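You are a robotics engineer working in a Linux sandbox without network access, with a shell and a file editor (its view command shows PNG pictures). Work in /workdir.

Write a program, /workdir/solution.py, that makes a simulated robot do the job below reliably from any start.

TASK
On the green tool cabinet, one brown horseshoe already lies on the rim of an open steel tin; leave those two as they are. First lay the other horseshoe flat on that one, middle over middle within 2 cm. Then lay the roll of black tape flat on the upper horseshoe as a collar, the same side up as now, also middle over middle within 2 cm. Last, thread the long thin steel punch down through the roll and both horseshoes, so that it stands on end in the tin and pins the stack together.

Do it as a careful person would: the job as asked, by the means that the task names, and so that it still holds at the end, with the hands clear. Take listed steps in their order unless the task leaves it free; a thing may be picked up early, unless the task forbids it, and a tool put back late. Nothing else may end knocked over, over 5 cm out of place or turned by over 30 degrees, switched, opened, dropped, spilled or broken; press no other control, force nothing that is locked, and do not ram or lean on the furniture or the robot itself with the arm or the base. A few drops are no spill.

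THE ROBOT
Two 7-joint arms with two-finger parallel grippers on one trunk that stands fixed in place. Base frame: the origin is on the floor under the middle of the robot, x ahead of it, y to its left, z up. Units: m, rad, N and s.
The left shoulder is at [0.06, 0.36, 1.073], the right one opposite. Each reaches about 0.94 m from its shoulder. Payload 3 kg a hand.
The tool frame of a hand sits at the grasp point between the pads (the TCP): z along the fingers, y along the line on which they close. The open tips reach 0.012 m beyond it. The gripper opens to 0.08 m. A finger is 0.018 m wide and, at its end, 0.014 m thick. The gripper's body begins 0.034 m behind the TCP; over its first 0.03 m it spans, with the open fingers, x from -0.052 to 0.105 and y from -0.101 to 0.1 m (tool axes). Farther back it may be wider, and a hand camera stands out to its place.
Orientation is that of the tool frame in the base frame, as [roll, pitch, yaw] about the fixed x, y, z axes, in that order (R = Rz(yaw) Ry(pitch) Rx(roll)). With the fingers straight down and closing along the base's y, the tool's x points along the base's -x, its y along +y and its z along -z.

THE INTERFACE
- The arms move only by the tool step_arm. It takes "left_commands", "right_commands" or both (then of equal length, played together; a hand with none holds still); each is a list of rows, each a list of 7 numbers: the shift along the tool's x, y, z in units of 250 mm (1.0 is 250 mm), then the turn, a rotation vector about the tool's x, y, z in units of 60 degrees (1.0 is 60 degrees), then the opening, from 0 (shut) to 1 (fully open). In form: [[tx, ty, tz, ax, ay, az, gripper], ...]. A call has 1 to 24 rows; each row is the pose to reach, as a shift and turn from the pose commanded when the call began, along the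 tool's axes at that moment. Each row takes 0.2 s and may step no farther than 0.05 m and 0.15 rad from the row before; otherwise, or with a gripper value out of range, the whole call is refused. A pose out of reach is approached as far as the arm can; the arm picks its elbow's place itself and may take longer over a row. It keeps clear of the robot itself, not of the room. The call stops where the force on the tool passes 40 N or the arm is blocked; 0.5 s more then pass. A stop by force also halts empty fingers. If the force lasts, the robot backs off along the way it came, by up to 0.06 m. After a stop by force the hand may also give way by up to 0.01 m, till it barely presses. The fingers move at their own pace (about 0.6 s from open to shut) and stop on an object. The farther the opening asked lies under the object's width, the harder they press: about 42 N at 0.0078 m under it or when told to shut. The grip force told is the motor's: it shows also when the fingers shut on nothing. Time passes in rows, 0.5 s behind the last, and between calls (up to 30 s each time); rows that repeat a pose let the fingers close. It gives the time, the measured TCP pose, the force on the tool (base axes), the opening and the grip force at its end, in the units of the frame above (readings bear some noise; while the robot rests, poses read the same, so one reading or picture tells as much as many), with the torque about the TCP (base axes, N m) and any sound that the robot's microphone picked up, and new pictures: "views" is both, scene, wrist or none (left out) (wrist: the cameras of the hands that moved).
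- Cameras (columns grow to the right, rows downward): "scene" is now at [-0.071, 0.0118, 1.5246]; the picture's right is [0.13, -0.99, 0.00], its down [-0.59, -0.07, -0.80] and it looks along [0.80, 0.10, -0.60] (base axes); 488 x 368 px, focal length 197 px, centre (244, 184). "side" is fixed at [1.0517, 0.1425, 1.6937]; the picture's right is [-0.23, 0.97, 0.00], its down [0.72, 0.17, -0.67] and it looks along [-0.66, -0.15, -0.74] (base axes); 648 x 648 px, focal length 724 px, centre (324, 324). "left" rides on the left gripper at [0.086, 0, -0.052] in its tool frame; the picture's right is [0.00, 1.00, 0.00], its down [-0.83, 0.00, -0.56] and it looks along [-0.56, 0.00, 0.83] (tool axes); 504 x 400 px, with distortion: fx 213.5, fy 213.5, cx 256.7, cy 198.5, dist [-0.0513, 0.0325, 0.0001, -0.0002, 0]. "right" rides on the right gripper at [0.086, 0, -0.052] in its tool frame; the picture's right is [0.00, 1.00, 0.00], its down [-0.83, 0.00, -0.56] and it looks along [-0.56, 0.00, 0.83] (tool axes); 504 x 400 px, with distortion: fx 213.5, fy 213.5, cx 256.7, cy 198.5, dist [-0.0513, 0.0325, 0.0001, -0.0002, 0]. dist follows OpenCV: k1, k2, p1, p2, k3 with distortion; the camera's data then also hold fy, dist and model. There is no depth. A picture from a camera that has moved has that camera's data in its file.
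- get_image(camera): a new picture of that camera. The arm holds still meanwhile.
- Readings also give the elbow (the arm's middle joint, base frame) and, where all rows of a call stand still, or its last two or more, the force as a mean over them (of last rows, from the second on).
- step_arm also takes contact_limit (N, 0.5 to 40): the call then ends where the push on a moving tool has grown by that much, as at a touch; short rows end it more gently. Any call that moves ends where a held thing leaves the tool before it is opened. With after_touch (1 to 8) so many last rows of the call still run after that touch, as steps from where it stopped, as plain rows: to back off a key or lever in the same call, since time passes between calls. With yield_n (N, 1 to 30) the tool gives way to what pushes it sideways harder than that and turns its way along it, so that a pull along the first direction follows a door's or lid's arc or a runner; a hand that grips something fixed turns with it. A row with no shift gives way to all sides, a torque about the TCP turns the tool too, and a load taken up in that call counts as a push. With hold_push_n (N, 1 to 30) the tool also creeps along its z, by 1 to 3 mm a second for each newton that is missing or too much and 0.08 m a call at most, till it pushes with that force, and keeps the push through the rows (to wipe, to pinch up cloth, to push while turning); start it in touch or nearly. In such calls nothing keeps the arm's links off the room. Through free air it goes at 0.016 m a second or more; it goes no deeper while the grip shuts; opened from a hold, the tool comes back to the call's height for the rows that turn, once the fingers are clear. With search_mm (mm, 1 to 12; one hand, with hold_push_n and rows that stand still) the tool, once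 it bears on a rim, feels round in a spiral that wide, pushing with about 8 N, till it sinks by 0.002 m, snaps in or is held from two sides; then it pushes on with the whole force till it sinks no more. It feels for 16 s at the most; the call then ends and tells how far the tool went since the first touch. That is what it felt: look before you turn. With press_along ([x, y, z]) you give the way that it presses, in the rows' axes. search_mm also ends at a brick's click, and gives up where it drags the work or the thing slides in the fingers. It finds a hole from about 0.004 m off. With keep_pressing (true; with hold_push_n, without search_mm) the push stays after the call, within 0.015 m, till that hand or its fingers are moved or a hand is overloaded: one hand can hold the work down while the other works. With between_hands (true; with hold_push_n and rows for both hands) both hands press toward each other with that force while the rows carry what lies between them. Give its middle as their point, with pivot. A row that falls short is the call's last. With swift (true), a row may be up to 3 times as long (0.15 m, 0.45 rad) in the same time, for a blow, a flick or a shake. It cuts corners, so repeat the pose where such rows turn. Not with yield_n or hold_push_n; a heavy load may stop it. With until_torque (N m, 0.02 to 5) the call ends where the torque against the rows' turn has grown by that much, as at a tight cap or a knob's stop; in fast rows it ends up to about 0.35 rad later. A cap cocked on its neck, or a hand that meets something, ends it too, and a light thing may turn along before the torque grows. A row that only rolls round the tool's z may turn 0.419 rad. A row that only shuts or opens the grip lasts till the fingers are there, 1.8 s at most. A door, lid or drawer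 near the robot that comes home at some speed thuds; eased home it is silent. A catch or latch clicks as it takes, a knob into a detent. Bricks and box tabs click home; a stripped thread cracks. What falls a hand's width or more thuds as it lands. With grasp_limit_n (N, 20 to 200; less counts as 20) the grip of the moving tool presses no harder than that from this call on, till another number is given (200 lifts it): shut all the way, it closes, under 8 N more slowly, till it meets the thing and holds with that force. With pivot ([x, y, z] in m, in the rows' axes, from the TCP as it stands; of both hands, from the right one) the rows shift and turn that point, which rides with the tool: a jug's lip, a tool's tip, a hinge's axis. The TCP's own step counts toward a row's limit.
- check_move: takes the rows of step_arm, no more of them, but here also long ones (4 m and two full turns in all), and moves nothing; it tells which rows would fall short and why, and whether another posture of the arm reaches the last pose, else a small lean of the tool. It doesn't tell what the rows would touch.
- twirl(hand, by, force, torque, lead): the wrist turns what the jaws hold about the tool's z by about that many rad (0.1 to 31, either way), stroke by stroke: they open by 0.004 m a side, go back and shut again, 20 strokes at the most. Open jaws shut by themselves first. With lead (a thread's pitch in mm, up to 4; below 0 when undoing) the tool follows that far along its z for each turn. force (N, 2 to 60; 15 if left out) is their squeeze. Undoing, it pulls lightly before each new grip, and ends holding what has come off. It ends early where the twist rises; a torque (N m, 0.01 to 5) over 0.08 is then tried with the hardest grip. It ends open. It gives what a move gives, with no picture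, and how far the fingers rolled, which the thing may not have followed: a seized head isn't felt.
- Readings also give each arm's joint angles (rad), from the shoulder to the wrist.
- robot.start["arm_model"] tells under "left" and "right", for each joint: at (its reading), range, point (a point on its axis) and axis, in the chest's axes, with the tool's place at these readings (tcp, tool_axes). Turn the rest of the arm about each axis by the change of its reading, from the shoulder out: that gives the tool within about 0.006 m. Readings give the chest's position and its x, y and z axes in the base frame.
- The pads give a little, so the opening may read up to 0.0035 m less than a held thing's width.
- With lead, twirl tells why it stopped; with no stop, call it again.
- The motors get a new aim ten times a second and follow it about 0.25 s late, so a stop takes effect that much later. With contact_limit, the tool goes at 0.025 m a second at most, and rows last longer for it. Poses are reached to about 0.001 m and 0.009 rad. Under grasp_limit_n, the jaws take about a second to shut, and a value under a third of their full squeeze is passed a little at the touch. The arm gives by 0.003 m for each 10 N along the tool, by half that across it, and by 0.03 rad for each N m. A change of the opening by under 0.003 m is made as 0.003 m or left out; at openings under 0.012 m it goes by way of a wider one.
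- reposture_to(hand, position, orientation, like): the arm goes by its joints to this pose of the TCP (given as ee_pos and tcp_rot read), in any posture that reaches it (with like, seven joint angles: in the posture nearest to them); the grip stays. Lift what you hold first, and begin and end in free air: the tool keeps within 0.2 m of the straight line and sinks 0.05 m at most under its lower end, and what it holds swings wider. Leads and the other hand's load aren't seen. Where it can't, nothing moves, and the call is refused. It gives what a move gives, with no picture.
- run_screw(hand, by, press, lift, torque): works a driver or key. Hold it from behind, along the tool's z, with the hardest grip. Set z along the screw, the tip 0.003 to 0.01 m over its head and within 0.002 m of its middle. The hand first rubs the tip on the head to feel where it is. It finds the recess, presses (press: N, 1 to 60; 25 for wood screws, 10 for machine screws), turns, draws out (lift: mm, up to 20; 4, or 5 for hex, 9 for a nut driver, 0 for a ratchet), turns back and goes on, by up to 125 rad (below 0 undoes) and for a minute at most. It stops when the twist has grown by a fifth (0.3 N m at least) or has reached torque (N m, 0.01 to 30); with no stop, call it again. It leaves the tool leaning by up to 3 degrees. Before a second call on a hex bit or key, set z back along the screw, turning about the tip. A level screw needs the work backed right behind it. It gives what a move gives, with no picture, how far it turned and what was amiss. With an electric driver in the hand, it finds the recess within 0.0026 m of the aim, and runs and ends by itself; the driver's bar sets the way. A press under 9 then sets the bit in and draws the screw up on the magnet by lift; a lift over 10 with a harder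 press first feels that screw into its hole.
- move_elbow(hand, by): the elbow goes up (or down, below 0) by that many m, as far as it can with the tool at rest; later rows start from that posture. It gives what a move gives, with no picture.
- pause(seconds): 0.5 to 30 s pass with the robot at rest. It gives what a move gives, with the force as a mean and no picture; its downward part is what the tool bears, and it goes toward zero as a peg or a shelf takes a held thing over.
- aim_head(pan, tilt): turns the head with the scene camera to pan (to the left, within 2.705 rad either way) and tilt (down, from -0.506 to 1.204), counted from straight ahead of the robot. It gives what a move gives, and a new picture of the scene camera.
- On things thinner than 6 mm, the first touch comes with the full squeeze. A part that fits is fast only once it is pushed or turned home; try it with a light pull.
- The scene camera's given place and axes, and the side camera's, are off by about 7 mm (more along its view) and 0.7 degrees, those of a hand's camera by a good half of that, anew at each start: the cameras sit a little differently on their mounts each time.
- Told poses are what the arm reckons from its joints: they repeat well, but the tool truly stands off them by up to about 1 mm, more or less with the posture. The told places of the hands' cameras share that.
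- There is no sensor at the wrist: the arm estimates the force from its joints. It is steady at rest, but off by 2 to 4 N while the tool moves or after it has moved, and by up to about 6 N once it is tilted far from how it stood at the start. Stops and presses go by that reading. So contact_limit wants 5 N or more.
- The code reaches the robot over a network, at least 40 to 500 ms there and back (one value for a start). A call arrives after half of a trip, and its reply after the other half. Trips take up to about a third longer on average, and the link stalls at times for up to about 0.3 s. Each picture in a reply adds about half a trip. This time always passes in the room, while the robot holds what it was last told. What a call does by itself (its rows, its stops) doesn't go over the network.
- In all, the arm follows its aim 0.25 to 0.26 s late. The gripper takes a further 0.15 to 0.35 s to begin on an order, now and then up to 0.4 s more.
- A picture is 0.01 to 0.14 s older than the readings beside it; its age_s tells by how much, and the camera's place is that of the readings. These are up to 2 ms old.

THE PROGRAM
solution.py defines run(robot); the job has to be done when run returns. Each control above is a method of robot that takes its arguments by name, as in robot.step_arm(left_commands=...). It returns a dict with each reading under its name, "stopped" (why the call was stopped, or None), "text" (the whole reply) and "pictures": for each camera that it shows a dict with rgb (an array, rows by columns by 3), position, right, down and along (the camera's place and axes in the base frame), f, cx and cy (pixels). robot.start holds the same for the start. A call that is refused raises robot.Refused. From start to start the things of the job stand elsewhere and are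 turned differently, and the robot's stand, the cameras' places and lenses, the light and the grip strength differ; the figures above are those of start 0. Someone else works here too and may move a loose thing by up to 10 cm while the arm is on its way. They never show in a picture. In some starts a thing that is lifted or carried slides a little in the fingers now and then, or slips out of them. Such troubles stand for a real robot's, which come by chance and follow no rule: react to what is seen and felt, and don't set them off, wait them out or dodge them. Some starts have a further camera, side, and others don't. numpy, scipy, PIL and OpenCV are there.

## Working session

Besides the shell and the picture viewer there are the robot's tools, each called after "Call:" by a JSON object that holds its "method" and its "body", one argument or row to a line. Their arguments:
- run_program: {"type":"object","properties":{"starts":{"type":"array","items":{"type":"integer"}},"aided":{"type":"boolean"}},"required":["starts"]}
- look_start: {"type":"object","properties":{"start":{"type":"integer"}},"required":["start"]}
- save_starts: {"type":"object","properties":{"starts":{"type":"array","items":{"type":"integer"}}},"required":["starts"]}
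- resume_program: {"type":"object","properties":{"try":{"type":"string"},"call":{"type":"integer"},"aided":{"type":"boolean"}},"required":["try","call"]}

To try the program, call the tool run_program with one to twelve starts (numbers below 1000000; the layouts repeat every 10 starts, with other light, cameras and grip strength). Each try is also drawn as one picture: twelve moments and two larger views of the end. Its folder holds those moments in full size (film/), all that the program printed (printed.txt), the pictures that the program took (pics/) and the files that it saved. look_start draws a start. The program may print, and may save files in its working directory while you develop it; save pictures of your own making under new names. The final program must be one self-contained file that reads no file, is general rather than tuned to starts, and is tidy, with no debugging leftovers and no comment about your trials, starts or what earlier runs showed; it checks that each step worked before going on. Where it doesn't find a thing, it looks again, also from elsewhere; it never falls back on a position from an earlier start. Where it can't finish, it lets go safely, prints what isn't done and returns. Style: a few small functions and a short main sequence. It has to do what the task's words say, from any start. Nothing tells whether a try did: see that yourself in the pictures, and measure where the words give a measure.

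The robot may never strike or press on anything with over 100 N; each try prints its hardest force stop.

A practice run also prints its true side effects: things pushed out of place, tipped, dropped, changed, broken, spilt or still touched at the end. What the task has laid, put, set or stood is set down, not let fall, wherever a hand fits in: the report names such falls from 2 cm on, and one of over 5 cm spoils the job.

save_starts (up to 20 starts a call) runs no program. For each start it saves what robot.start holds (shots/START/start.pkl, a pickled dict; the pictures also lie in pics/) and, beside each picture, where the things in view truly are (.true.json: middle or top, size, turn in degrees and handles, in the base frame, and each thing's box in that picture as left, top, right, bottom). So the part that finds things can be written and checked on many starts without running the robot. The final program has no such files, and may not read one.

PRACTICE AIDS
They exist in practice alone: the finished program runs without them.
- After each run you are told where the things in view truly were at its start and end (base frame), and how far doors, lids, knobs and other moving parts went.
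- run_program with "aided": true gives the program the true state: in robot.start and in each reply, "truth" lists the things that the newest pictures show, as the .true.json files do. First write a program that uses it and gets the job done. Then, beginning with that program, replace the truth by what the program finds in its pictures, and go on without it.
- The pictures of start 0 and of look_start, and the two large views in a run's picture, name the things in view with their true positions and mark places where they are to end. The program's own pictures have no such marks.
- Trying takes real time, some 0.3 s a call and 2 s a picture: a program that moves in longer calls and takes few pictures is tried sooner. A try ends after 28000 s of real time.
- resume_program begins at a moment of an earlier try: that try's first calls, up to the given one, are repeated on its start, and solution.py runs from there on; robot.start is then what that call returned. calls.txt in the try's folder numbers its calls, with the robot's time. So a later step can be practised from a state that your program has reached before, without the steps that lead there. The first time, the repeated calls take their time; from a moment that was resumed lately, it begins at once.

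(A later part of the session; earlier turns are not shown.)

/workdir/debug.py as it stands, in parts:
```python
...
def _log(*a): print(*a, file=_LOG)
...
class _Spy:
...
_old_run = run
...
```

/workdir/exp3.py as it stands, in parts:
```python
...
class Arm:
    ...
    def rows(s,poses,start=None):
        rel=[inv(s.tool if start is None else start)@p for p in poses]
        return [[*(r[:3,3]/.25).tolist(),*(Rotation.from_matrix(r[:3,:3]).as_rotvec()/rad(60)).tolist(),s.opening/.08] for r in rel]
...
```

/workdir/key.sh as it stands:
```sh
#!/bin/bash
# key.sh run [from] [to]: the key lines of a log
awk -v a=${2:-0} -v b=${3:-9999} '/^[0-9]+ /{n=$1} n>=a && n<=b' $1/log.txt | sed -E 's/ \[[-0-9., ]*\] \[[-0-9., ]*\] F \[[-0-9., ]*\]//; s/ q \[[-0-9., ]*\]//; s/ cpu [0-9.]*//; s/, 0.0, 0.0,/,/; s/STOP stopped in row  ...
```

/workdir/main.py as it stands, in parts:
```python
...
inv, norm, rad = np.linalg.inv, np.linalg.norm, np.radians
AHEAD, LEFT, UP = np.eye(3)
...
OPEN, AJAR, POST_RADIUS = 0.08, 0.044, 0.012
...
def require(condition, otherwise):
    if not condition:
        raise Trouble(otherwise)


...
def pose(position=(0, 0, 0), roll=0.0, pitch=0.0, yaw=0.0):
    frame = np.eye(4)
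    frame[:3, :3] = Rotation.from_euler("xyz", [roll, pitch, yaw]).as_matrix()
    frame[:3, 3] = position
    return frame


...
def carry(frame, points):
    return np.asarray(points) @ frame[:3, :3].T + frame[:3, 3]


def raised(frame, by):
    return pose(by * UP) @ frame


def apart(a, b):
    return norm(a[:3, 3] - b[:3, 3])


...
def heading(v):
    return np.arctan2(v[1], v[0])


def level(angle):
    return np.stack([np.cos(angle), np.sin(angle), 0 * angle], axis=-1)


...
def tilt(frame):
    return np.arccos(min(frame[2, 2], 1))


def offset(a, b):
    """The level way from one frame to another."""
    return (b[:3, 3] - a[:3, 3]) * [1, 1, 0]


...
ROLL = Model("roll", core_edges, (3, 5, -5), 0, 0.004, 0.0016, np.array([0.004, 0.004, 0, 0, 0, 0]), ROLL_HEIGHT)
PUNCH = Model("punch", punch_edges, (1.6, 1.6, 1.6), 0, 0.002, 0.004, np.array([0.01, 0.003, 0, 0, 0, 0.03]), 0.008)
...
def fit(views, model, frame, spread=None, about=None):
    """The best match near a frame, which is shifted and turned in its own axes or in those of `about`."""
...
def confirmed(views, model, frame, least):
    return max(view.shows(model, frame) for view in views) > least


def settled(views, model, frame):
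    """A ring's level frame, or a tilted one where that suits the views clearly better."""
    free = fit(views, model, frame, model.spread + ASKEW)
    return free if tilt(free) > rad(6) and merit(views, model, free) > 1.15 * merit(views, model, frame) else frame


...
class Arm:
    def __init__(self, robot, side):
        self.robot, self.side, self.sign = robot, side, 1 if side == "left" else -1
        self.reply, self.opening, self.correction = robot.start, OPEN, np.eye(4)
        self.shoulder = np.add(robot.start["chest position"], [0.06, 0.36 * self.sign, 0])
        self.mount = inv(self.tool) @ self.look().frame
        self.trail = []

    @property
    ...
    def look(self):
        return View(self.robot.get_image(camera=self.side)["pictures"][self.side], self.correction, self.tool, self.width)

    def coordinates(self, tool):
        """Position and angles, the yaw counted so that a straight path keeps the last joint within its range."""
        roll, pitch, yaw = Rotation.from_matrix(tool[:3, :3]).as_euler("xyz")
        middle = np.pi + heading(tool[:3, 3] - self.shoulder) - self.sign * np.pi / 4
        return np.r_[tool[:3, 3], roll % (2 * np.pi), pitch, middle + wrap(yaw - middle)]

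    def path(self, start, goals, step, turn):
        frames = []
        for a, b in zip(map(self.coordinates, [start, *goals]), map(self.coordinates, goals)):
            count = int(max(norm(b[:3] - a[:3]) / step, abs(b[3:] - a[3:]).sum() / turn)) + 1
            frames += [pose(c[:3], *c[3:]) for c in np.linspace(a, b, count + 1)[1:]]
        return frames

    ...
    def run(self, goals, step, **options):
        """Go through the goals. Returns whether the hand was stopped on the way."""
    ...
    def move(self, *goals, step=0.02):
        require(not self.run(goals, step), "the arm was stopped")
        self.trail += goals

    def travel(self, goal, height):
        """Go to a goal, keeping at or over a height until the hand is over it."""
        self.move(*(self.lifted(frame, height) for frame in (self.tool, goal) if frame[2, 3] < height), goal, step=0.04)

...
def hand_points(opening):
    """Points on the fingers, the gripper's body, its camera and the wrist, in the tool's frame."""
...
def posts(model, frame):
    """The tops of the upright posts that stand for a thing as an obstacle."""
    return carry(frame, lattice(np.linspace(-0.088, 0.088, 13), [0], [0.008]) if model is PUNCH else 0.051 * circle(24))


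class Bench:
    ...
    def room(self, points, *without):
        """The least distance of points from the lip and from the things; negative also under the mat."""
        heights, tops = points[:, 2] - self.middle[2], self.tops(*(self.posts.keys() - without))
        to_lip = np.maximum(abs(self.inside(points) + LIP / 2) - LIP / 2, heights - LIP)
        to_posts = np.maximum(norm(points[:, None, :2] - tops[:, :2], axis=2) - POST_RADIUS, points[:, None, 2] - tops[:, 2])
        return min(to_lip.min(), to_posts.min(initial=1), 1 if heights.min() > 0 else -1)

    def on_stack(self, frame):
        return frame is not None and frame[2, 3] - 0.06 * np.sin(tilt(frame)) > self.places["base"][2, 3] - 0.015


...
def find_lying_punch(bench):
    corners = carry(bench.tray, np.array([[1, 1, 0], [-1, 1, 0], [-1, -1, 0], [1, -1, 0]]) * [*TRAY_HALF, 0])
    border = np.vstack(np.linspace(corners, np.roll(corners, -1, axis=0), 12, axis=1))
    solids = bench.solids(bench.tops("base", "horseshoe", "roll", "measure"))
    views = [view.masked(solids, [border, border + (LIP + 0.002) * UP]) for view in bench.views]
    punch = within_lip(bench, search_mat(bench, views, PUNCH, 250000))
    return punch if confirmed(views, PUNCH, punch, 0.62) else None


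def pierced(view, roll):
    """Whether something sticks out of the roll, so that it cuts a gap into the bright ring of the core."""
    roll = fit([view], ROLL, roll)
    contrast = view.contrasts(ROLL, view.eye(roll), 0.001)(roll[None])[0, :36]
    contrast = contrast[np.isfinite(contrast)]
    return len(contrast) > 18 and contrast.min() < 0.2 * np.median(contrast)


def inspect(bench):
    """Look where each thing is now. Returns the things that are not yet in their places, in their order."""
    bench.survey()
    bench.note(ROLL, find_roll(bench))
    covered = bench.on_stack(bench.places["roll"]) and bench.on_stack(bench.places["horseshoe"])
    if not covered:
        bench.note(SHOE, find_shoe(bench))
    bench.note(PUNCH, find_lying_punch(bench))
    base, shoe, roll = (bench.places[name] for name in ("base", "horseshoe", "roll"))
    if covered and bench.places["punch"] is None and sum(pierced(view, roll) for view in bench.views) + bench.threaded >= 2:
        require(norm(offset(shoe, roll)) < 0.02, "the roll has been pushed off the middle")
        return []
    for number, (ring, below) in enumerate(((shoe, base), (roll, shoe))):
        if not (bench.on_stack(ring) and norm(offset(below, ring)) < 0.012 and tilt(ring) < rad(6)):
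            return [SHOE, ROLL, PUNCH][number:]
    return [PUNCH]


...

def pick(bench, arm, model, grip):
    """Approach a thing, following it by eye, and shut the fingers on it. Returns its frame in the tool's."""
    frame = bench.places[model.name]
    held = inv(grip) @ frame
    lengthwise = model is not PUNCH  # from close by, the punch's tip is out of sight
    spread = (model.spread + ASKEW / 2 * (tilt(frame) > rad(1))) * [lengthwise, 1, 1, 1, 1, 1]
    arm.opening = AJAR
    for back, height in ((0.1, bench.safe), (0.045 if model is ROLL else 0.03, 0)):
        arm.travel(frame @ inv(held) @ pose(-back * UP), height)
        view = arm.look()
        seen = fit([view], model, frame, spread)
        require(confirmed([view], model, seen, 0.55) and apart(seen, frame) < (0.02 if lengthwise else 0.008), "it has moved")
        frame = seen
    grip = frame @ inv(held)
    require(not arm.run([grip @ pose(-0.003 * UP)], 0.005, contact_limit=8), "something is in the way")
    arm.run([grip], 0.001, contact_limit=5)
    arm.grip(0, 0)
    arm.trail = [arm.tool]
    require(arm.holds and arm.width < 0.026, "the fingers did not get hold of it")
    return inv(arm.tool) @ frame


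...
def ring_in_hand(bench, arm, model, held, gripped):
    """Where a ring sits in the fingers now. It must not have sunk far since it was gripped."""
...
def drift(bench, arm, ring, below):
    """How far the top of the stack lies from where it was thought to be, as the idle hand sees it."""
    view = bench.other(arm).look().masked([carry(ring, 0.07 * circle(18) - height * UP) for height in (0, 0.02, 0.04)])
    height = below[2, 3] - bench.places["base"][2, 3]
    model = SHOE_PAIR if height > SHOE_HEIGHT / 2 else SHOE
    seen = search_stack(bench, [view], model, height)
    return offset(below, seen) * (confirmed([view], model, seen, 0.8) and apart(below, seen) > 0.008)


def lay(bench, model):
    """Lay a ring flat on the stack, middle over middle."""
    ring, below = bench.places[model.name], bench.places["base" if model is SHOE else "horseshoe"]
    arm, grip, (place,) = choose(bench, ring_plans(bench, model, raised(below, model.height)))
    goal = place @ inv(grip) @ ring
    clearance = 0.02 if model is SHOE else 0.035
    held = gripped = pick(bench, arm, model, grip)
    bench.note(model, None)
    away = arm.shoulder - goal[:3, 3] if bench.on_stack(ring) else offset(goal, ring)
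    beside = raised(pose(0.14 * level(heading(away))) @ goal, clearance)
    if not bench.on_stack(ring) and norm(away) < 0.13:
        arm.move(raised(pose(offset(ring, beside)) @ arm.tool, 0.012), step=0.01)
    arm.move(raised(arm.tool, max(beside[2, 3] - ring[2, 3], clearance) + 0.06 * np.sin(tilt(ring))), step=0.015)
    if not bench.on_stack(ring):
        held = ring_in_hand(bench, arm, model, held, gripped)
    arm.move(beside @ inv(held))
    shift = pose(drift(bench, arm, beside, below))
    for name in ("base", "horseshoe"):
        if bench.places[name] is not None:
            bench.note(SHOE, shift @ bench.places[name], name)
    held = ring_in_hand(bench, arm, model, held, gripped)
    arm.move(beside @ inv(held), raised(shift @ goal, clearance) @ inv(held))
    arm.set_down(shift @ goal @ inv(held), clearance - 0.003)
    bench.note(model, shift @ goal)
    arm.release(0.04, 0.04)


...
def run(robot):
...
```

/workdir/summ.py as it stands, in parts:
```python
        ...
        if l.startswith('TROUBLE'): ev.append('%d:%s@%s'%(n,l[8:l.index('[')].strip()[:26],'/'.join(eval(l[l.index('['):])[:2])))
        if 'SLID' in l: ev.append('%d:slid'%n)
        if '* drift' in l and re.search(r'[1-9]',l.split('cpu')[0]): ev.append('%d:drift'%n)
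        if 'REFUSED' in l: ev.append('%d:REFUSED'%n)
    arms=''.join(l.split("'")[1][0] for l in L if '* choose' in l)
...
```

```bash
cd /workdir && cp main.py main_v2.py && python - <<'E'
s=open('main.py').read()
def sub(a,b):
    global s
    assert s.count(a)==1,(s.count(a),a)
    s=s.replace(a,b)
# close-up following
a=s.index('def pick(bench'); b=s.index('    grip = frame @ inv(held)\n    require(not arm.run([grip @ pose(-0.003')
s=s[:a]+'''def follow(arm, model, frame):
    """Where the approaching hand sees a thing. The punch is followed only sideways, as its tip is out of sight."""
    views = [arm.look()]
    if model is PUNCH:
        seen, limit = fit(views, model, frame, model.spread * [0, 1, 1, 1, 1, 1]), 0.008
    else:
        seen, limit = settled(views, model, fit(views, model, frame)), 0.02
    require(confirmed(views, model, seen, 0.55) and apart(seen, frame) < limit, "it has moved")
    return seen


def pick(bench, arm, model, grip):
    """Approach a thing, following it by eye, and shut the fingers on it. Returns its frame in the tool's."""
    frame = bench.places[model.name]
    held = inv(grip) @ frame
    arm.opening = AJAR
    for back, height in ((0.1, bench.safe), (0.045 if model is ROLL else 0.03, 0)):
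        arm.travel(frame @ inv(held) @ pose(-back * UP), height)
        frame = follow(arm, model, frame)
'''+s[b:]
sub('''    arm.trail = [arm.tool]
    require(arm.holds and''','''    arm.trail, arm.load = [arm.tool], held[:3, 3]
    require(arm.holds and''')
sub('''        self.trail = []
''','''        self.trail, self.load = [], np.zeros(3)  # the way back to where the held thing may lie, and its middle
''')
sub('''        frames = []
        for a, b in zip(map(self.coordinates, [start, *goals]), map(self.coordinates, goals)):
            count = int(max(norm(b[:3] - a[:3]) / step, abs(b[3:] - a[3:]).sum() / turn)) + 1
            frames += [pose(c[:3], *c[3:]) for c in np.linspace(a, b, count + 1)[1:]]
''','''        """Frames of the tool that take it, or the middle of what it holds, straight from goal to goal."""
        pivot, frames = pose(self.load * self.holds), []
        corners = [self.coordinates(frame @ pivot) for frame in (start, *goals)]
        for a, b in zip(corners, corners[1:]):
            count = int(max(norm(b[:3] - a[:3]) / step, abs(b[3:] - a[3:]).sum() / turn)) + 1
            frames += [pose(c[:3], *c[3:]) @ inv(pivot) for c in np.linspace(a, b, count + 1)[1:]]
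''')
sub("tilt(free) > rad(6) and","tilt(free) > rad(4) and")
sub("apart(below, seen) > 0.008)","apart(below, seen) > 0.02)")
sub("confirmed(views, PUNCH, punch, 0.62)","confirmed(views, PUNCH, punch, 0.7)")
sub('''    if covered and bench.places["punch"] is None and sum(pierced(view, roll) for view in bench.views) + bench.threaded >= 2:
''','''    if covered and sum([bench.threaded, bench.places["punch"] is None, *(pierced(view, roll) for view in bench.views)]) >= 3:
''')
sub('''def lay(bench, model):''','''def shorten_retreat(bench, arm, model, held, away):
    """Let the way back end at the nearest free spot on the mat, since a sliding ring does not stand a long way."""
    for distance in np.arange(0, 0.11, 0.02):
        over = pose(distance * away) @ arm.tool
        down = raised(over, bench.middle[2] + model.height - (over @ held)[2, 3])
        underside = posts(model, down @ held) * [1, 1, 0] + (bench.middle[2] + 0.002) * UP
        if bench.room(underside) > 0.018 and bench.room(carry(raised(down, 0.003), hand_points(AJAR))) > 0.008:
            arm.trail = [down, over, arm.tool]
            return


def lay(bench, model):''')
sub('''    away = arm.shoulder - goal[:3, 3] if bench.on_stack(ring) else offset(goal, ring)
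    beside = raised(pose(0.14 * level(heading(away))) @ goal, clearance)
    if not bench.on_stack(ring) and norm(away) < 0.13:
''','''    away = level(heading(arm.shoulder - goal[:3, 3] if bench.on_stack(ring) else offset(goal, ring)))
    beside = raised(pose(0.14 * away) @ goal, clearance)
    if not bench.on_stack(ring) and norm(offset(goal, ring)) < 0.13:
''')
sub('''    held = ring_in_hand(bench, arm, model, held, gripped)
    arm.move(beside @ inv(held), raised''','''    shorten_retreat(bench, arm, model, held, away)
    held = ring_in_hand(bench, arm, model, held, gripped)
    arm.move(beside @ inv(held), raised''')
open('main.py','w').write(s)
E
python -c "import main"; grep -n "def put_back" -A8 main.py
```

```text
688:def put_back(arm):
689-    """Carry what is held back along its way, and set it down where it lay."""
690-    first, *later = arm.trail
691-    if arm.tool[2, 3] > first[2, 3] + 0.01:
692-        arm.move(*(frame for frame in later[::-1] if frame[2, 3] > first[2, 3] + 0.03), raised(first, 0.03))
693-    arm.set_down(first, 0.04)
694-
695-
696-def recover(bench, arm):
```

```bash
cd /workdir && cat > harness.py <<'E'

# ================= development only: let go of a carried thing at a random moment
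class _Dropper:
    def __init__(s, robot):
        s.robot, s.start, s.Refused = robot, robot.start, robot.Refused
        g = np.random.default_rng(int(robot.start['pictures']['left']['rgb'].sum()))
        s.what = _WHAT[g.integers(len(_WHAT))]; s.left = int(g.integers(*_ROWS[s.what])); s.done = False
        _log('DROPPLAN', s.what, s.left)
    def __getattr__(s, name): return getattr(s.robot, name)
    def step_arm(s, **kw):
        key = 'left_commands' if 'left_commands' in kw else 'right_commands'; rows = kw[key]
        f = _sys._getframe(); model = None; names = []
        while f:
            names.append(f.f_code.co_name)
            if f.f_code.co_name in ('lay', 'thread'): model = f.f_locals['model'].name
            f = f.f_back
        if s.done or model != s.what or rows[0][6] != 0 or 'pick' in names or 'set_down' in names: return s.robot.step_arm(**kw)
        if s.left >= len(rows):
            s.left -= len(rows); return s.robot.step_arm(**kw)
        s.done = True
        s.robot.step_arm(**{key: rows[:s.left + 1]})
        r = s.robot.step_arm(**{key: [[0] * 6 + [.42]] * 4})
        r = s.robot.step_arm(**{key: [[0] * 6 + [0]] * 3}); _log('DROPPED', s.what)
        return r
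_WHAT = ['horseshoe', 'roll', 'punch']
_ROWS = {'horseshoe': (12, 36), 'roll': (7, 24), 'punch': (4, 48)}
def run(robot): _old_run(_Spy(_Dropper(robot)))
E
cat main.py debug.py harness.py > solution.py
sed -i "s/        if 'REFUSED' in l: ev.append('%d:REFUSED'%n)/&\n        if l.startswith('DROPPED'): ev.append('%d:DROP-%s'%(n,l[8:]))/; s/        if 'SLID' in l: ev.append('%d:slid'%n)//" summ.py; python -c "import ast;ast.parse(open('solution.py').read())"
```

```text
(no output)
```

Call:
{"method": "run_program", "body": {
  "starts": [47,48,49,50,51,52,53,54,55,56],
  "aided": true
}}

```text
start 47: the program ran to its end; ended at 300 s after 147 calls; force stops 0; side effects: none; picture: runs/011_start47/film.png
truly, at the start (base frame, m): horseshoe middle [0.62, -0.192, 0.964], turned 103.0 degrees; horseshoe middle [0.733, 0.092, 1.024], turned 141.0 degrees; duct tape middle [0.62, 0.345, 0.984], turned 77.0 degrees; hot punch middle [0.555, 0.08, 0.968], turned -90.0 degrees; offcut tin middle [0.738, 0.098, 0.99], turned 141.0 degrees; tape measure middle [0.819, -0.14, 0.993], turned -90.0 degrees; top tool cabinet drawer middle [0.581, 0.08, 0.872], slid to 0.0 (shut 0.0, open 0.375)
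truly, at the end (base frame, m): horseshoe middle [0.73, 0.093, 1.032], turned 131.0 degrees; horseshoe middle [0.733, 0.092, 1.024], turned 141.0 degrees; duct tape middle [0.737, 0.095, 1.06], turned 77.0 degrees; hot punch middle [0.757, 0.11, 1.058], turned 98.0 degrees; offcut tin middle [0.738, 0.098, 0.99], turned 141.0 degrees
truly, parts that move: top tool cabinet drawer slides from 0 (shut) to 375 (open) mm: 0 at the start, 0 to 0 on the way, 0 at the end; second tool cabinet drawer slides from 0 (shut) to 375 (open) mm: 0 at the start, 0 to 0 on the way, 0 at the end; third tool cabinet drawer slides from 0 (shut) to 375 (open) mm: 0 at the start, 0 to 0 on the way, 0 at the end; fourth tool cabinet drawer slides from 0 (shut) to 375 (open) mm: 0 at the start, 0 to 0 on the way, 0 at the end
Done: the horseshoes and the roll are stacked, and the punch stands in the tin.

start 48: the program ran to its end; ended at 239 s after 126 calls; force stops 0; side effects: none; picture: runs/011_start48/film.png
truly, at the start (base frame, m): horseshoe middle [0.645, -0.127, 0.964], turned 161.0 degrees; horseshoe middle [0.679, 0.018, 1.024], turned 149.0 degrees; duct tape middle [0.697, 0.218, 0.984], turned 17.0 degrees; hot punch middle [0.505, 0.03, 0.968], turned -90.0 degrees; offcut tin middle [0.683, 0.025, 0.99], turned 149.0 degrees; tape measure middle [0.769, -0.19, 0.993], turned -90.0 degrees; top tool cabinet drawer middle [0.531, 0.03, 0.872], slid to 0.0 (shut 0.0, open 0.375)
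truly, at the end (base frame, m): horseshoe middle [0.676, 0.019, 1.032], turned 142.0 degrees; horseshoe middle [0.679, 0.018, 1.024], turned 149.0 degrees; duct tape middle [0.68, 0.024, 1.06], turned 20.0 degrees; hot punch middle [0.702, 0.034, 1.057], turned -34.0 degrees; offcut tin middle [0.683, 0.025, 0.99], turned 149.0 degrees; tape measure middle [0.769, -0.19, 0.993], turned -90.0 degrees
truly, parts that move: top tool cabinet drawer slides from 0 (shut) to 375 (open) mm: 0 at the start, 0 to 0 on the way, 0 at the end; second tool cabinet drawer slides from 0 (shut) to 375 (open) mm: 0 at the start, 0 to 0 on the way, 0 at the end; third tool cabinet drawer slides from 0 (shut) to 375 (open) mm: 0 at the start, 0 to 0 on the way, 0 at the end; fourth tool cabinet drawer slides from 0 (shut) to 375 (open) mm: 0 at the start, 0 to 0 on the way, 0 at the end
Done: the horseshoes and the roll are stacked, and the punch stands in the tin.

start 49: the program ran to its end; ended at 203 s after 106 calls; force stops 0; side effects: none; picture: runs/011_start49/film.png
truly, at the start (base frame, m): horseshoe middle [0.538, -0.154, 0.964], turned -46.0 degrees; horseshoe middle [0.668, 0.08, 1.024], turned -90.0 degrees; duct tape middle [0.759, 0.347, 0.984], turned 123.0 degrees; hot punch middle [0.505, 0.08, 0.968], turned -90.0 degrees; offcut tin middle [0.66, 0.08, 0.99], turned -90.0 degrees; tape measure middle [0.769, -0.14, 0.993], turned -90.0 degrees
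truly, at the end (base frame, m): horseshoe middle [0.667, 0.082, 1.032], turned -69.0 degrees; horseshoe middle [0.668, 0.08, 1.024], turned -90.0 degrees; duct tape middle [0.66, 0.082, 1.06], turned 130.0 degrees; hot punch middle [0.68, 0.095, 1.057], turned -31.0 degrees; offcut tin middle [0.66, 0.08, 0.99], turned -90.0 degrees; tape measure middle [0.769, -0.14, 0.993], turned -90.0 degrees
truly, parts that move: top tool cabinet drawer slides from 0 (shut) to 375 (open) mm: 0 at the start, 0 to 0 on the way, 0 at the end; second tool cabinet drawer slides from 0 (shut) to 375 (open) mm: 0 at the start, 0 to 0 on the way, 0 at the end; third tool cabinet drawer slides from 0 (shut) to 375 (open) mm: 0 at the start, 0 to 0 on the way, 0 at the end; fourth tool cabinet drawer slides from 0 (shut) to 375 (open) mm: 0 at the start, 0 to 0 on the way, 0 at the end
Done: the horseshoes and the roll are stacked, and the punch stands in the tin.

start 50: the program ran to its end; ended at 228 s after 125 calls; force stops 0; side effects: none; picture: runs/011_start50/film.png
truly, at the start (base frame, m): horseshoe middle [0.516, -0.129, 0.964], turned 40.0 degrees; horseshoe middle [0.686, -0.004, 1.024], turned 22.0 degrees; duct tape middle [0.658, 0.248, 0.984], turned -96.0 degrees; hot punch middle [0.555, 0.08, 0.968], turned -90.0 degrees; offcut tin middle [0.689, -0.011, 0.99], turned 22.0 degrees
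truly, at the end (base frame, m): horseshoe middle [0.684, -0.005, 1.032], turned 24.0 degrees; horseshoe middle [0.686, -0.004, 1.024], turned 22.0 degrees; duct tape middle [0.69, -0.01, 1.06], turned -112.0 degrees; hot punch middle [0.712, 0.0, 1.058], turned -38.0 degrees; offcut tin middle [0.689, -0.011, 0.99], turned 22.0 degrees
truly, parts that move: top tool cabinet drawer slides from 0 (shut) to 375 (open) mm: 0 at the start, 0 to 0 on the way, 0 at the end; second tool cabinet drawer slides from 0 (shut) to 375 (open) mm: 0 at the start, 0 to 0 on the way, 0 at the end; third tool cabinet drawer slides from 0 (shut) to 375 (open) mm: 0 at the start, 0 to 0 on the way, 0 at the end; fourth tool cabinet drawer slides from 0 (shut) to 375 (open) mm: 0 at the start, 0 to 0 on the way, 0 at the end
Done: the horseshoes and the roll are stacked, and the punch stands in the tin.

start 51: the program ran to its end; ended at 215 s after 119 calls; force stops 0; side effects: none; picture: runs/011_start51/film.png
truly, at the start (base frame, m): horseshoe middle [0.644, -0.228, 0.964], turned -70.0 degrees; horseshoe middle [0.735, 0.019, 1.024], turned 114.0 degrees; duct tape middle [0.79, 0.171, 0.984], turned -71.0 degrees; hot punch middle [0.555, 0.03, 0.968], turned -90.0 degrees; offcut tin middle [0.742, 0.022, 0.99], turned 114.0 degrees; tape measure middle [0.819, -0.19, 0.993], turned -90.0 degrees
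truly, at the end (base frame, m): horseshoe middle [0.733, 0.019, 1.032], turned 124.0 degrees; horseshoe middle [0.735, 0.019, 1.024], turned 114.0 degrees; duct tape middle [0.741, 0.023, 1.06], turned -70.0 degrees; hot punch middle [0.761, 0.035, 1.057], turned -33.0 degrees; offcut tin middle [0.742, 0.022, 0.99], turned 114.0 degrees
truly, parts that move: top tool cabinet drawer slides from 0 (shut) to 375 (open) mm: 0 at the start, 0 to 0 on the way, 0 at the end; second tool cabinet drawer slides from 0 (shut) to 375 (open) mm: 0 at the start, 0 to 0 on the way, 0 at the end; third tool cabinet drawer slides from 0 (shut) to 375 (open) mm: 0 at the start, 0 to 0 on the way, 0 at the end; fourth tool cabinet drawer slides from 0 (shut) to 375 (open) mm: 0 at the start, 0 to 0 on the way, 0 at the end
Done: the horseshoes and the roll are stacked, and the punch stands in the tin.

start 52: the program ran to its end; ended at 268 s after 139 calls; force stops 0; side effects: none; picture: runs/011_start52/film.png
truly, at the start (base frame, m): horseshoe middle [0.479, -0.176, 0.964], turned 43.0 degrees; horseshoe middle [0.634, -0.043, 1.024], turned -96.0 degrees; duct tape middle [0.642, 0.285, 0.984], turned -124.0 degrees; hot punch middle [0.505, 0.08, 0.968], turned -90.0 degrees; offcut tin middle [0.626, -0.042, 0.99], turned -96.0 degrees; tape measure middle [0.769, -0.14, 0.993], turned -90.0 degrees; top tool cabinet drawer middle [0.531, 0.08, 0.872], slid to 0.0 (shut 0.0, open 0.375)
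truly, at the end (base frame, m): horseshoe middle [0.636, -0.043, 1.032], turned -87.0 degrees; horseshoe middle [0.634, -0.043, 1.024], turned -95.0 degrees; duct tape middle [0.631, -0.044, 1.06], turned -124.0 degrees; hot punch middle [0.646, -0.062, 1.057], turned -154.0 degrees; offcut tin middle [0.626, -0.042, 0.99], turned -95.0 degrees; tape measure middle [0.769, -0.14, 0.993], turned -90.0 degrees
truly, parts that move: top tool cabinet drawer slides from 0 (shut) to 375 (open) mm: 0 at the start, 0 to 0 on the way, 0 at the end; second tool cabinet drawer slides from 0 (shut) to 375 (open) mm: 0 at the start, 0 to 0 on the way, 0 at the end; third tool cabinet drawer slides from 0 (shut) to 375 (open) mm: 0 at the start, 0 to 0 on the way, 0 at the end; fourth tool cabinet drawer slides from 0 (shut) to 375 (open) mm: 0 at the start, 0 to 0 on the way, 0 at the end
Done: the horseshoes and the roll are stacked, and the punch stands in the tin.

start 53: the program ran to its end; ended at 300 s after 139 calls; force stops 0; side effects: none; picture: runs/011_start53/film.png
truly, at the start (base frame, m): horseshoe middle [0.709, -0.171, 0.964], turned -15.0 degrees; horseshoe middle [0.734, 0.016, 1.024], turned 70.0 degrees; duct tape middle [0.812, 0.204, 0.984], turned 168.0 degrees; hot punch middle [0.555, 0.03, 0.968], turned -90.0 degrees; offcut tin middle [0.741, 0.013, 0.99], turned 70.0 degrees
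truly, at the end (base frame, m): horseshoe middle [0.736, 0.014, 1.032], turned 79.0 degrees; horseshoe middle [0.734, 0.016, 1.024], turned 70.0 degrees; duct tape middle [0.742, 0.013, 1.06], turned 144.0 degrees; hot punch middle [0.764, 0.025, 1.057], turned -33.0 degrees; offcut tin middle [0.741, 0.013, 0.99], turned 70.0 degrees
truly, parts that move: top tool cabinet drawer slides from 0 (shut) to 375 (open) mm: 0 at the start, 0 to 0 on the way, 0 at the end; second tool cabinet drawer slides from 0 (shut) to 375 (open) mm: 0 at the start, 0 to 0 on the way, 0 at the end; third tool cabinet drawer slides from 0 (shut) to 375 (open) mm: 0 at the start, 0 to 0 on the way, 0 at the end; fourth tool cabinet drawer slides from 0 (shut) to 375 (open) mm: 0 at the start, 0 to 0 on the way, 0 at the end
Done: the horseshoes and the roll are stacked, and the punch stands in the tin.

start 54: the program ran to its end; ended at 716 s after 292 calls; force stops 0; side effects: rack duct tape tipped; rack duct tape was dropped, not set down; picture: runs/011_start54/film.png
truly, at the start (base frame, m): horseshoe middle [0.467, -0.159, 0.964], turned 106.0 degrees; horseshoe middle [0.687, 0.045, 1.024], turned -86.0 degrees; duct tape middle [0.479, 0.335, 0.984], turned 49.0 degrees; hot punch middle [0.505, 0.08, 0.968], turned -90.0 degrees; offcut tin middle [0.679, 0.044, 0.99], turned -86.0 degrees; top tool cabinet drawer middle [0.531, 0.08, 0.872], slid to 0.0 (shut 0.0, open 0.375); tape measure middle [0.769, -0.14, 0.993], turned -90.0 degrees
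truly, at the end (base frame, m): horseshoe middle [0.684, 0.049, 1.032], turned -66.0 degrees; horseshoe middle [0.687, 0.045, 1.024], turned -86.0 degrees; duct tape middle [0.714, 0.18, 1.018], turned -164.0 degrees; hot punch middle [0.505, 0.08, 0.968], turned -90.0 degrees; offcut tin middle [0.679, 0.044, 0.99], turned -86.0 degrees
truly, parts that move: top tool cabinet drawer slides from 0 (shut) to 375 (open) mm: 0 at the start, 0 to 0 on the way, 0 at the end; second tool cabinet drawer slides from 0 (shut) to 375 (open) mm: 0 at the start, 0 to 0 on the way, 0 at the end; third tool cabinet drawer slides from 0 (shut) to 375 (open) mm: 0 at the start, 0 to 0 on the way, 0 at the end; fourth tool cabinet drawer slides from 0 (shut) to 375 (open) mm: 0 at the start, 0 to 0 on the way, 0 at the end
Not in place: roll, punch (it is not to be seen).

start 55: the program ran to its end; ended at 220 s after 106 calls; force stops 0; side effects: none; picture: runs/011_start55/film.png
truly, at the start (base frame, m): horseshoe middle [0.705, -0.229, 0.964], turned -8.0 degrees; horseshoe middle [0.744, -0.012, 1.024], turned 172.0 degrees; duct tape middle [0.78, 0.151, 0.984], turned 28.0 degrees; hot punch middle [0.555, -0.02, 0.968], turned -90.0 degrees; offcut tin middle [0.745, -0.004, 0.99], turned 172.0 degrees; tape measure middle [0.819, -0.24, 0.993], turned -90.0 degrees
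truly, at the end (base frame, m): horseshoe middle [0.741, -0.012, 1.032], turned 143.0 degrees; horseshoe middle [0.744, -0.012, 1.024], turned 172.0 degrees; duct tape middle [0.745, -0.004, 1.06], turned 20.0 degrees; hot punch middle [0.761, -0.023, 1.058], turned 127.0 degrees; offcut tin middle [0.745, -0.004, 0.99], turned 172.0 degrees
truly, parts that move: top tool cabinet drawer slides from 0 (shut) to 375 (open) mm: 0 at the start, 0 to 0 on the way, 0 at the end; second tool cabinet drawer slides from 0 (shut) to 375 (open) mm: 0 at the start, 0 to 0 on the way, 0 at the end; third tool cabinet drawer slides from 0 (shut) to 375 (open) mm: 0 at the start, 0 to 0 on the way, 0 at the end; fourth tool cabinet drawer slides from 0 (shut) to 375 (open) mm: 0 at the start, 0 to 0 on the way, 0 at the end
Done: the horseshoes and the roll are stacked, and the punch stands in the tin.

start 56: the program ran to its end; ended at 249 s after 132 calls; force stops 0; side effects: none; picture: runs/011_start56/film.png
truly, at the start (base frame, m): horseshoe middle [0.621, -0.152, 0.964], turned 123.0 degrees; horseshoe middle [0.701, 0.151, 1.024], turned -80.0 degrees; duct tape middle [0.476, 0.326, 0.984], turned -32.0 degrees; hot punch middle [0.505, 0.08, 0.968], turned -90.0 degrees; offcut tin middle [0.693, 0.15, 0.99], turned -80.0 degrees; tape measure middle [0.769, -0.14, 0.993], turned -90.0 degrees; top tool cabinet drawer middle [0.531, 0.08, 0.872], slid to 0.0 (shut 0.0, open 0.375)
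truly, at the end (base frame, m): horseshoe middle [0.701, 0.149, 1.032], turned -88.0 degrees; horseshoe middle [0.701, 0.156, 1.024], turned -79.0 degrees; duct tape middle [0.693, 0.155, 1.06], turned -38.0 degrees; hot punch middle [0.711, 0.172, 1.057], turned -26.0 degrees; offcut tin middle [0.693, 0.152, 0.99], turned -80.0 degrees; tape measure middle [0.769, -0.14, 0.993], turned -90.0 degrees
truly, parts that move: top tool cabinet drawer slides from 0 (shut) to 375 (open) mm: 0 at the start, 0 to 0 on the way, 0 at the end; second tool cabinet drawer slides from 0 (shut) to 375 (open) mm: 0 at the start, 0 to 0 on the way, 0 at the end; third tool cabinet drawer slides from 0 (shut) to 375 (open) mm: 0 at the start, 0 to 0 on the way, 0 at the end; fourth tool cabinet drawer slides from 0 (shut) to 375 (open) mm: 0 at the start, 0 to 0 on the way, 0 at the end
Done: the horseshoes and the roll are stacked, and the punch stands in the tin.
```

```bash
cd /workdir && python summ.py '011*' | cut -c1-260; for s in 47 48 49 50 51 52 53 54 55 56; do echo == $s $(grep DROPPLAN runs/011_start$s/log.txt); grep -A4 "DROPPED" runs/011_start$s/log.txt | grep " T " | sed -E 's/ +/ /g' | cut -c1-70; done
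```

```text
011_start47 Done: th lllll shoe 2/3 z1.032 roll 3 z1.060 punch 22 z1.058 lean 12 90:DROP-punch 91:it slipped out of the fing@thread/move
011_start48 Done: th rlll shoe 2/3 z1.032 roll 0 z1.060 punch 21 z1.057 lean 13 89:DROP-punch 90:it slipped out of the fing@thread/move
011_start49 Done: th lll shoe 1/2 z1.032 roll 3 z1.060 punch 25 z1.057 lean 12
011_start50 Done: th rlll shoe 2/2 z1.032 roll 3 z1.060 punch 25 z1.058 lean 11 65:DROP-roll 66:it slipped out of the fing@lay/move
011_start51 Done: th rlll shoe 3/2 z1.032 roll 3 z1.060 punch 23 z1.057 lean 13 62:it has moved@lay/pick
011_start52 Done: th rlllr shoe 2/2 z1.032 roll 2 z1.060 punch 28 z1.057 lean 165 63:it has moved@lay/pick 104:DROP-punch 105:it slipped out of the fing@thread/move
011_start53 Done: th rllll shoe 2/3 z1.032 roll 0 z1.060 punch 26 z1.057 lean 12 62:it has moved@lay/pick 79:DROP-roll 80:it slipped out of the fing@lay/move
011_start54 Not in p rrlllll shoe 3/5 z1.032 roll 138 z1.018 punch 178 z0.968 lean 90 44:it is sliding out of the f@lay/ring_in_hand 66:it is sliding out of the f@lay/ring_in_hand 91:it is sliding out of the f@lay/ring_in_hand 114:it is sliding out of the f@la
011_start55 Done: th rlr shoe 1/3 z1.032 roll 3 z1.060 punch 25 z1.058 lean 12
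011_start56 Done: th lrll shoe 6/7 z1.032 roll 6 z1.060 punch 27 z1.057 lean 12 47:DROP-horseshoe 48:it slipped out of the fing@lay/move
== 47 DROPPLAN punch 34
 T duct tape [0.75, 0.089, 1.06] 73.0 0 
 T hot punch [0.489, 0.091, 0.968] 17.0 90 
== 48 DROPPLAN punch 17
 T hot punch [0.542, 0.064, 0.968] -45.0 90 
== 49 DROPPLAN horseshoe 35
== 50 DROPPLAN roll 7
 T duct tape [0.66, 0.249, 0.984] -96.0 0 
== 51 DROPPLAN roll 23
== 52 DROPPLAN punch 28
 T duct tape [0.631, -0.044, 1.06] -124.0 0 
 T hot punch [0.448, 0.028, 0.968] 165.0 90 
== 53 DROPPLAN roll 9
 T duct tape [0.775, 0.149, 0.984] 169.0 0 
== 54 DROPPLAN roll 23
 T duct tape [0.714, 0.18, 1.018] -164.0 90 
== 55 DROPPLAN roll 21
== 56 DROPPLAN horseshoe 29
 T horseshoe [0.761, 0.098, 1.001] -134.0 42 
 T horseshoe [0.703, 0.155, 1.024] -80.0 0 
```

View /workdir/runs/011_start54/film.png

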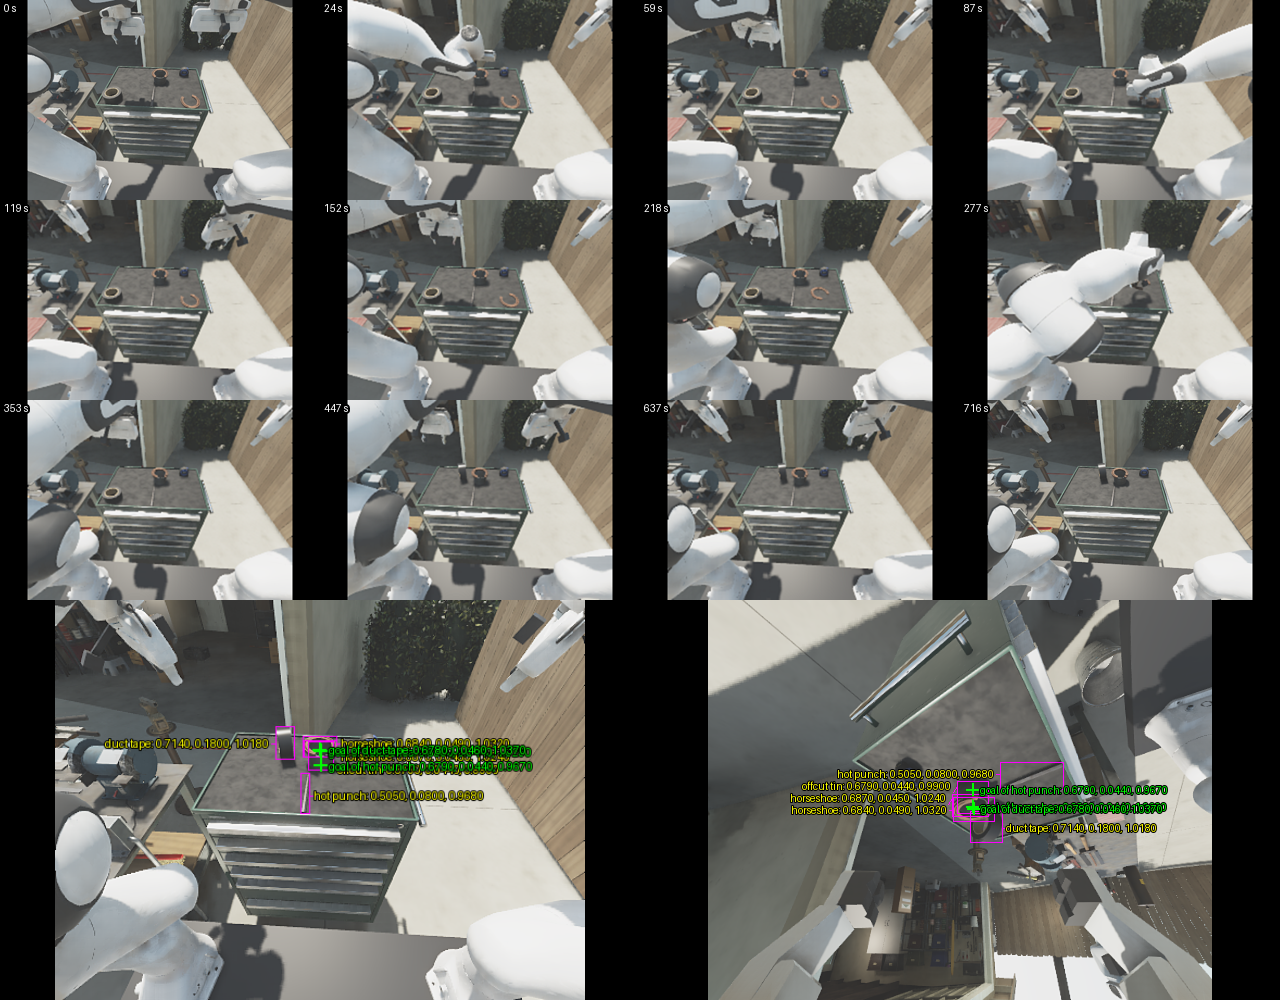

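```bash
cd /workdir && grep -h "ring_in_hand \|T horseshoe\|TROUBLE\|choose" runs/011_start54/log.txt | grep -v "move<\|look<\|inhand \[ *-\?[0-9]\{3\}\|1.024\]" | sed -E 's/ +/ /g; s/ cpu.*//' | cut -c1-125 | grep -v "0.9[6-9][0-9]*\] .* [1-9][0-9]* inhand" | head -36; ./key.sh runs/011_start52 104 122 | cut -c1-150 | grep -v "recover"; ./key.sh runs/010_start43 63 66 | cut -c1-150
```

```text
 T horseshoe [0.467, -0.159, 0.964] 106.0 0 
 * choose ('right', [480.5, -106.7, 973.8, 180.0, 0.0, 175.9], [650.3, 3.5, 1041.8, 180.0, 0.0, -34.0])
 T horseshoe [0.471, -0.158, 0.964] 109.0 0 inhand [ 5.9 -52.5 10.4]
 T horseshoe [0.477, -0.158, 1.045] 112.0 22 inhand [ 0.5 -52.2 16.3]
TROUBLE it is sliding out of the fingers ['lay', 'ring_in_hand']
 T horseshoe [0.473, -0.158, 0.964] 112.0 0 inhand [ 3.8 -52.5 11.3]
 * choose ('right', [480.0, -105.3, 973.8, -180.0, 0.0, -177.3], [650.3, 3.5, 1041.8, 180.0, 0.0, -34.0])
 T horseshoe [0.476, -0.155, 0.964] 115.0 0 inhand [ 6.5 -52.1 9.8]
 T horseshoe [0.481, -0.156, 1.045] 118.0 23 inhand [ 1.1 -53. 16.8]
TROUBLE it is sliding out of the fingers ['lay', 'ring_in_hand']
 T horseshoe [0.479, -0.155, 0.964] 118.0 0 inhand [ 3.4 -52.4 10. ]
 * choose ('left', [465.7, -201.3, 973.8, 180.0, 0.0, 161.6], [687.0, 96.7, 1041.8, 180.0, 0.0, -3.3])
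 T horseshoe [0.475, -0.156, 0.964] 121.0 0 inhand [ 4.2 46.1 10.2]
 T horseshoe [0.475, -0.156, 1.051] 121.0 0 inhand [ 4.5 46.5 9.7]
 * ring_in_hand ([-3.3, 52.7, 5.9, 179.7, -0.0, -48.3], 'same')
 T horseshoe [0.59, -0.048, 1.046] -42.0 3 inhand [ 4.3 45.6 16.8]
TROUBLE it is sliding out of the fingers ['lay', 'ring_in_hand']
 T horseshoe [0.548, -0.091, 0.964] -42.0 0 inhand [ 4.2 45.7 14.2]
 * choose ('left', [530.1, -47.0, 973.8, -180.0, 0.0, -160.1], [686.7, 95.5, 1041.8, 180.0, 0.0, 176.5])
 T horseshoe [0.544, -0.089, 0.964] -47.0 0 inhand [ 1.7 -46.7 9.8]
 T horseshoe [0.542, -0.09, 1.048] -49.0 4 inhand [ 3.6 -47.2 13.1]
TROUBLE it is sliding out of the fingers ['lay', 'ring_in_hand']
 T horseshoe [0.543, -0.09, 0.964] -49.0 0 inhand [ 3. -47.4 11.7]
 * choose ('left', [514.9, -50.3, 973.8, 180.0, 0.0, -149.3], [676.9, 95.0, 1041.8, 180.0, 0.0, -174.5])
 T horseshoe [0.544, -0.085, 0.964] -46.0 0 inhand [ -8.7 -47.6 9.8]
 T horseshoe [0.545, -0.085, 1.051] -44.0 1 inhand [ -9.5 -47.3 10.7]
TROUBLE it is sliding out of the fingers ['lay', 'ring_in_hand']
 T horseshoe [0.545, -0.084, 0.964] -44.0 0 inhand [-10.5 -47.4 10.8]
 * choose ('left', [520.1, -43.1, 973.8, -180.0, 0.0, -152.5], [677.4, 95.3, 1041.8, 180.0, 0.0, -174.0])
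 T horseshoe [0.543, -0.082, 0.964] -45.0 0 inhand [ -2.5 -46.3 9.9]
 T horseshoe [0.543, -0.082, 1.052] -45.0 0 inhand [ -2.2 -46.5 10. ]
 * ring_in_hand ([2.0, -51.1, 5.7, 179.8, -0.1, 161.1], 'same')
 T horseshoe [0.583, -0.047, 1.049] -66.0 4 inhand [ -2.4 -46.6 12.6]
 * ring_in_hand ([2.0, -51.1, 5.7, 179.8, -0.1, 161.1], 'same')
 T horseshoe [0.684, 0.048, 1.05] -66.0 4 inhand [ -1.7 -46.9 12.2]
 T horseshoe [0.684, 0.05, 1.038] -66.0 4 inhand [ -1.7 -46.5 12.5]
104 l move<thread 195.4 w 0.0156 
 T hot punch [0.562, 0.049, 1.067] -79.0 16 inhand [44.4 -0.6 43.4]
DROPPED punch
105 l move<thread 200.7 w 0.0 
 T duct tape [0.631, -0.044, 1.06] -124.0 0 
 T hot punch [0.448, 0.028, 0.968] 165.0 90 
TROUBLE it slipped out of the fingers ['thread', 'move', 'run']
 * confirmed ('punch', 'yes', [451, 29, 968, 0, -106], [0.77, 0.79], 0.562)
 * inspect (['punch'], {'base': [628, -43, 1028, 0, -5], 'horseshoe': [629, -44, 1036, 0, -1], 'roll': [631, -46, 1084, 0, 34], 'punch': [451, 29, 968
113 l move<travel<park<choose<thread 216.6 w 0.08 
 * choose ('right', [468.2, 86.3, 976.8, -180.0, -35.0, -106.4], [497.4, 4.3, 1143.3, 180.0, 55.0, -104.7])
115 r move<travel<pick<thread 220.9 w 0.0438 
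 * confirmed ('punch', 'yes', [450, 29, 968, 0, -105], [0.65], 0.403)
117 r move<travel<pick<thread 222.5 w 0.0438 
 * confirmed ('punch', 'yes', [450, 29, 968, 0, -106], [0.62], 0.307)
119 r pick<thread 224.7 w 0.0438 
120 r pick<thread 226.1 w 0.0438 
121 r grip<pick<thread 228.4 w 0.011 
 T hot punch [0.45, 0.027, 0.968] 164.0 90 inhand [45.4 -0.3 42.8]
122 r move<thread 233.9 w 0.0108 
 T hot punch [0.502, 0.021, 1.081] -160.0 172 inhand [40.3 -0.4 49.8]
63 l pick<lay 110.4 w 0.0441 
64 l pick<lay 111.8 w 0.0441 
65 l grip<pick<lay 113.1 w 0.0201 
 T duct tape [0.811, 0.201, 0.984] 166.0 0 inhand [-0.6 47.8 7.7]
66 l move<lay 114.5 w 0.0 STOP5 the held thing left th
 T duct tape [0.806, 0.207, 0.984] 167.0 0 
TROUBLE it slipped out of the fingers ['lay', 'move', 'run']
```

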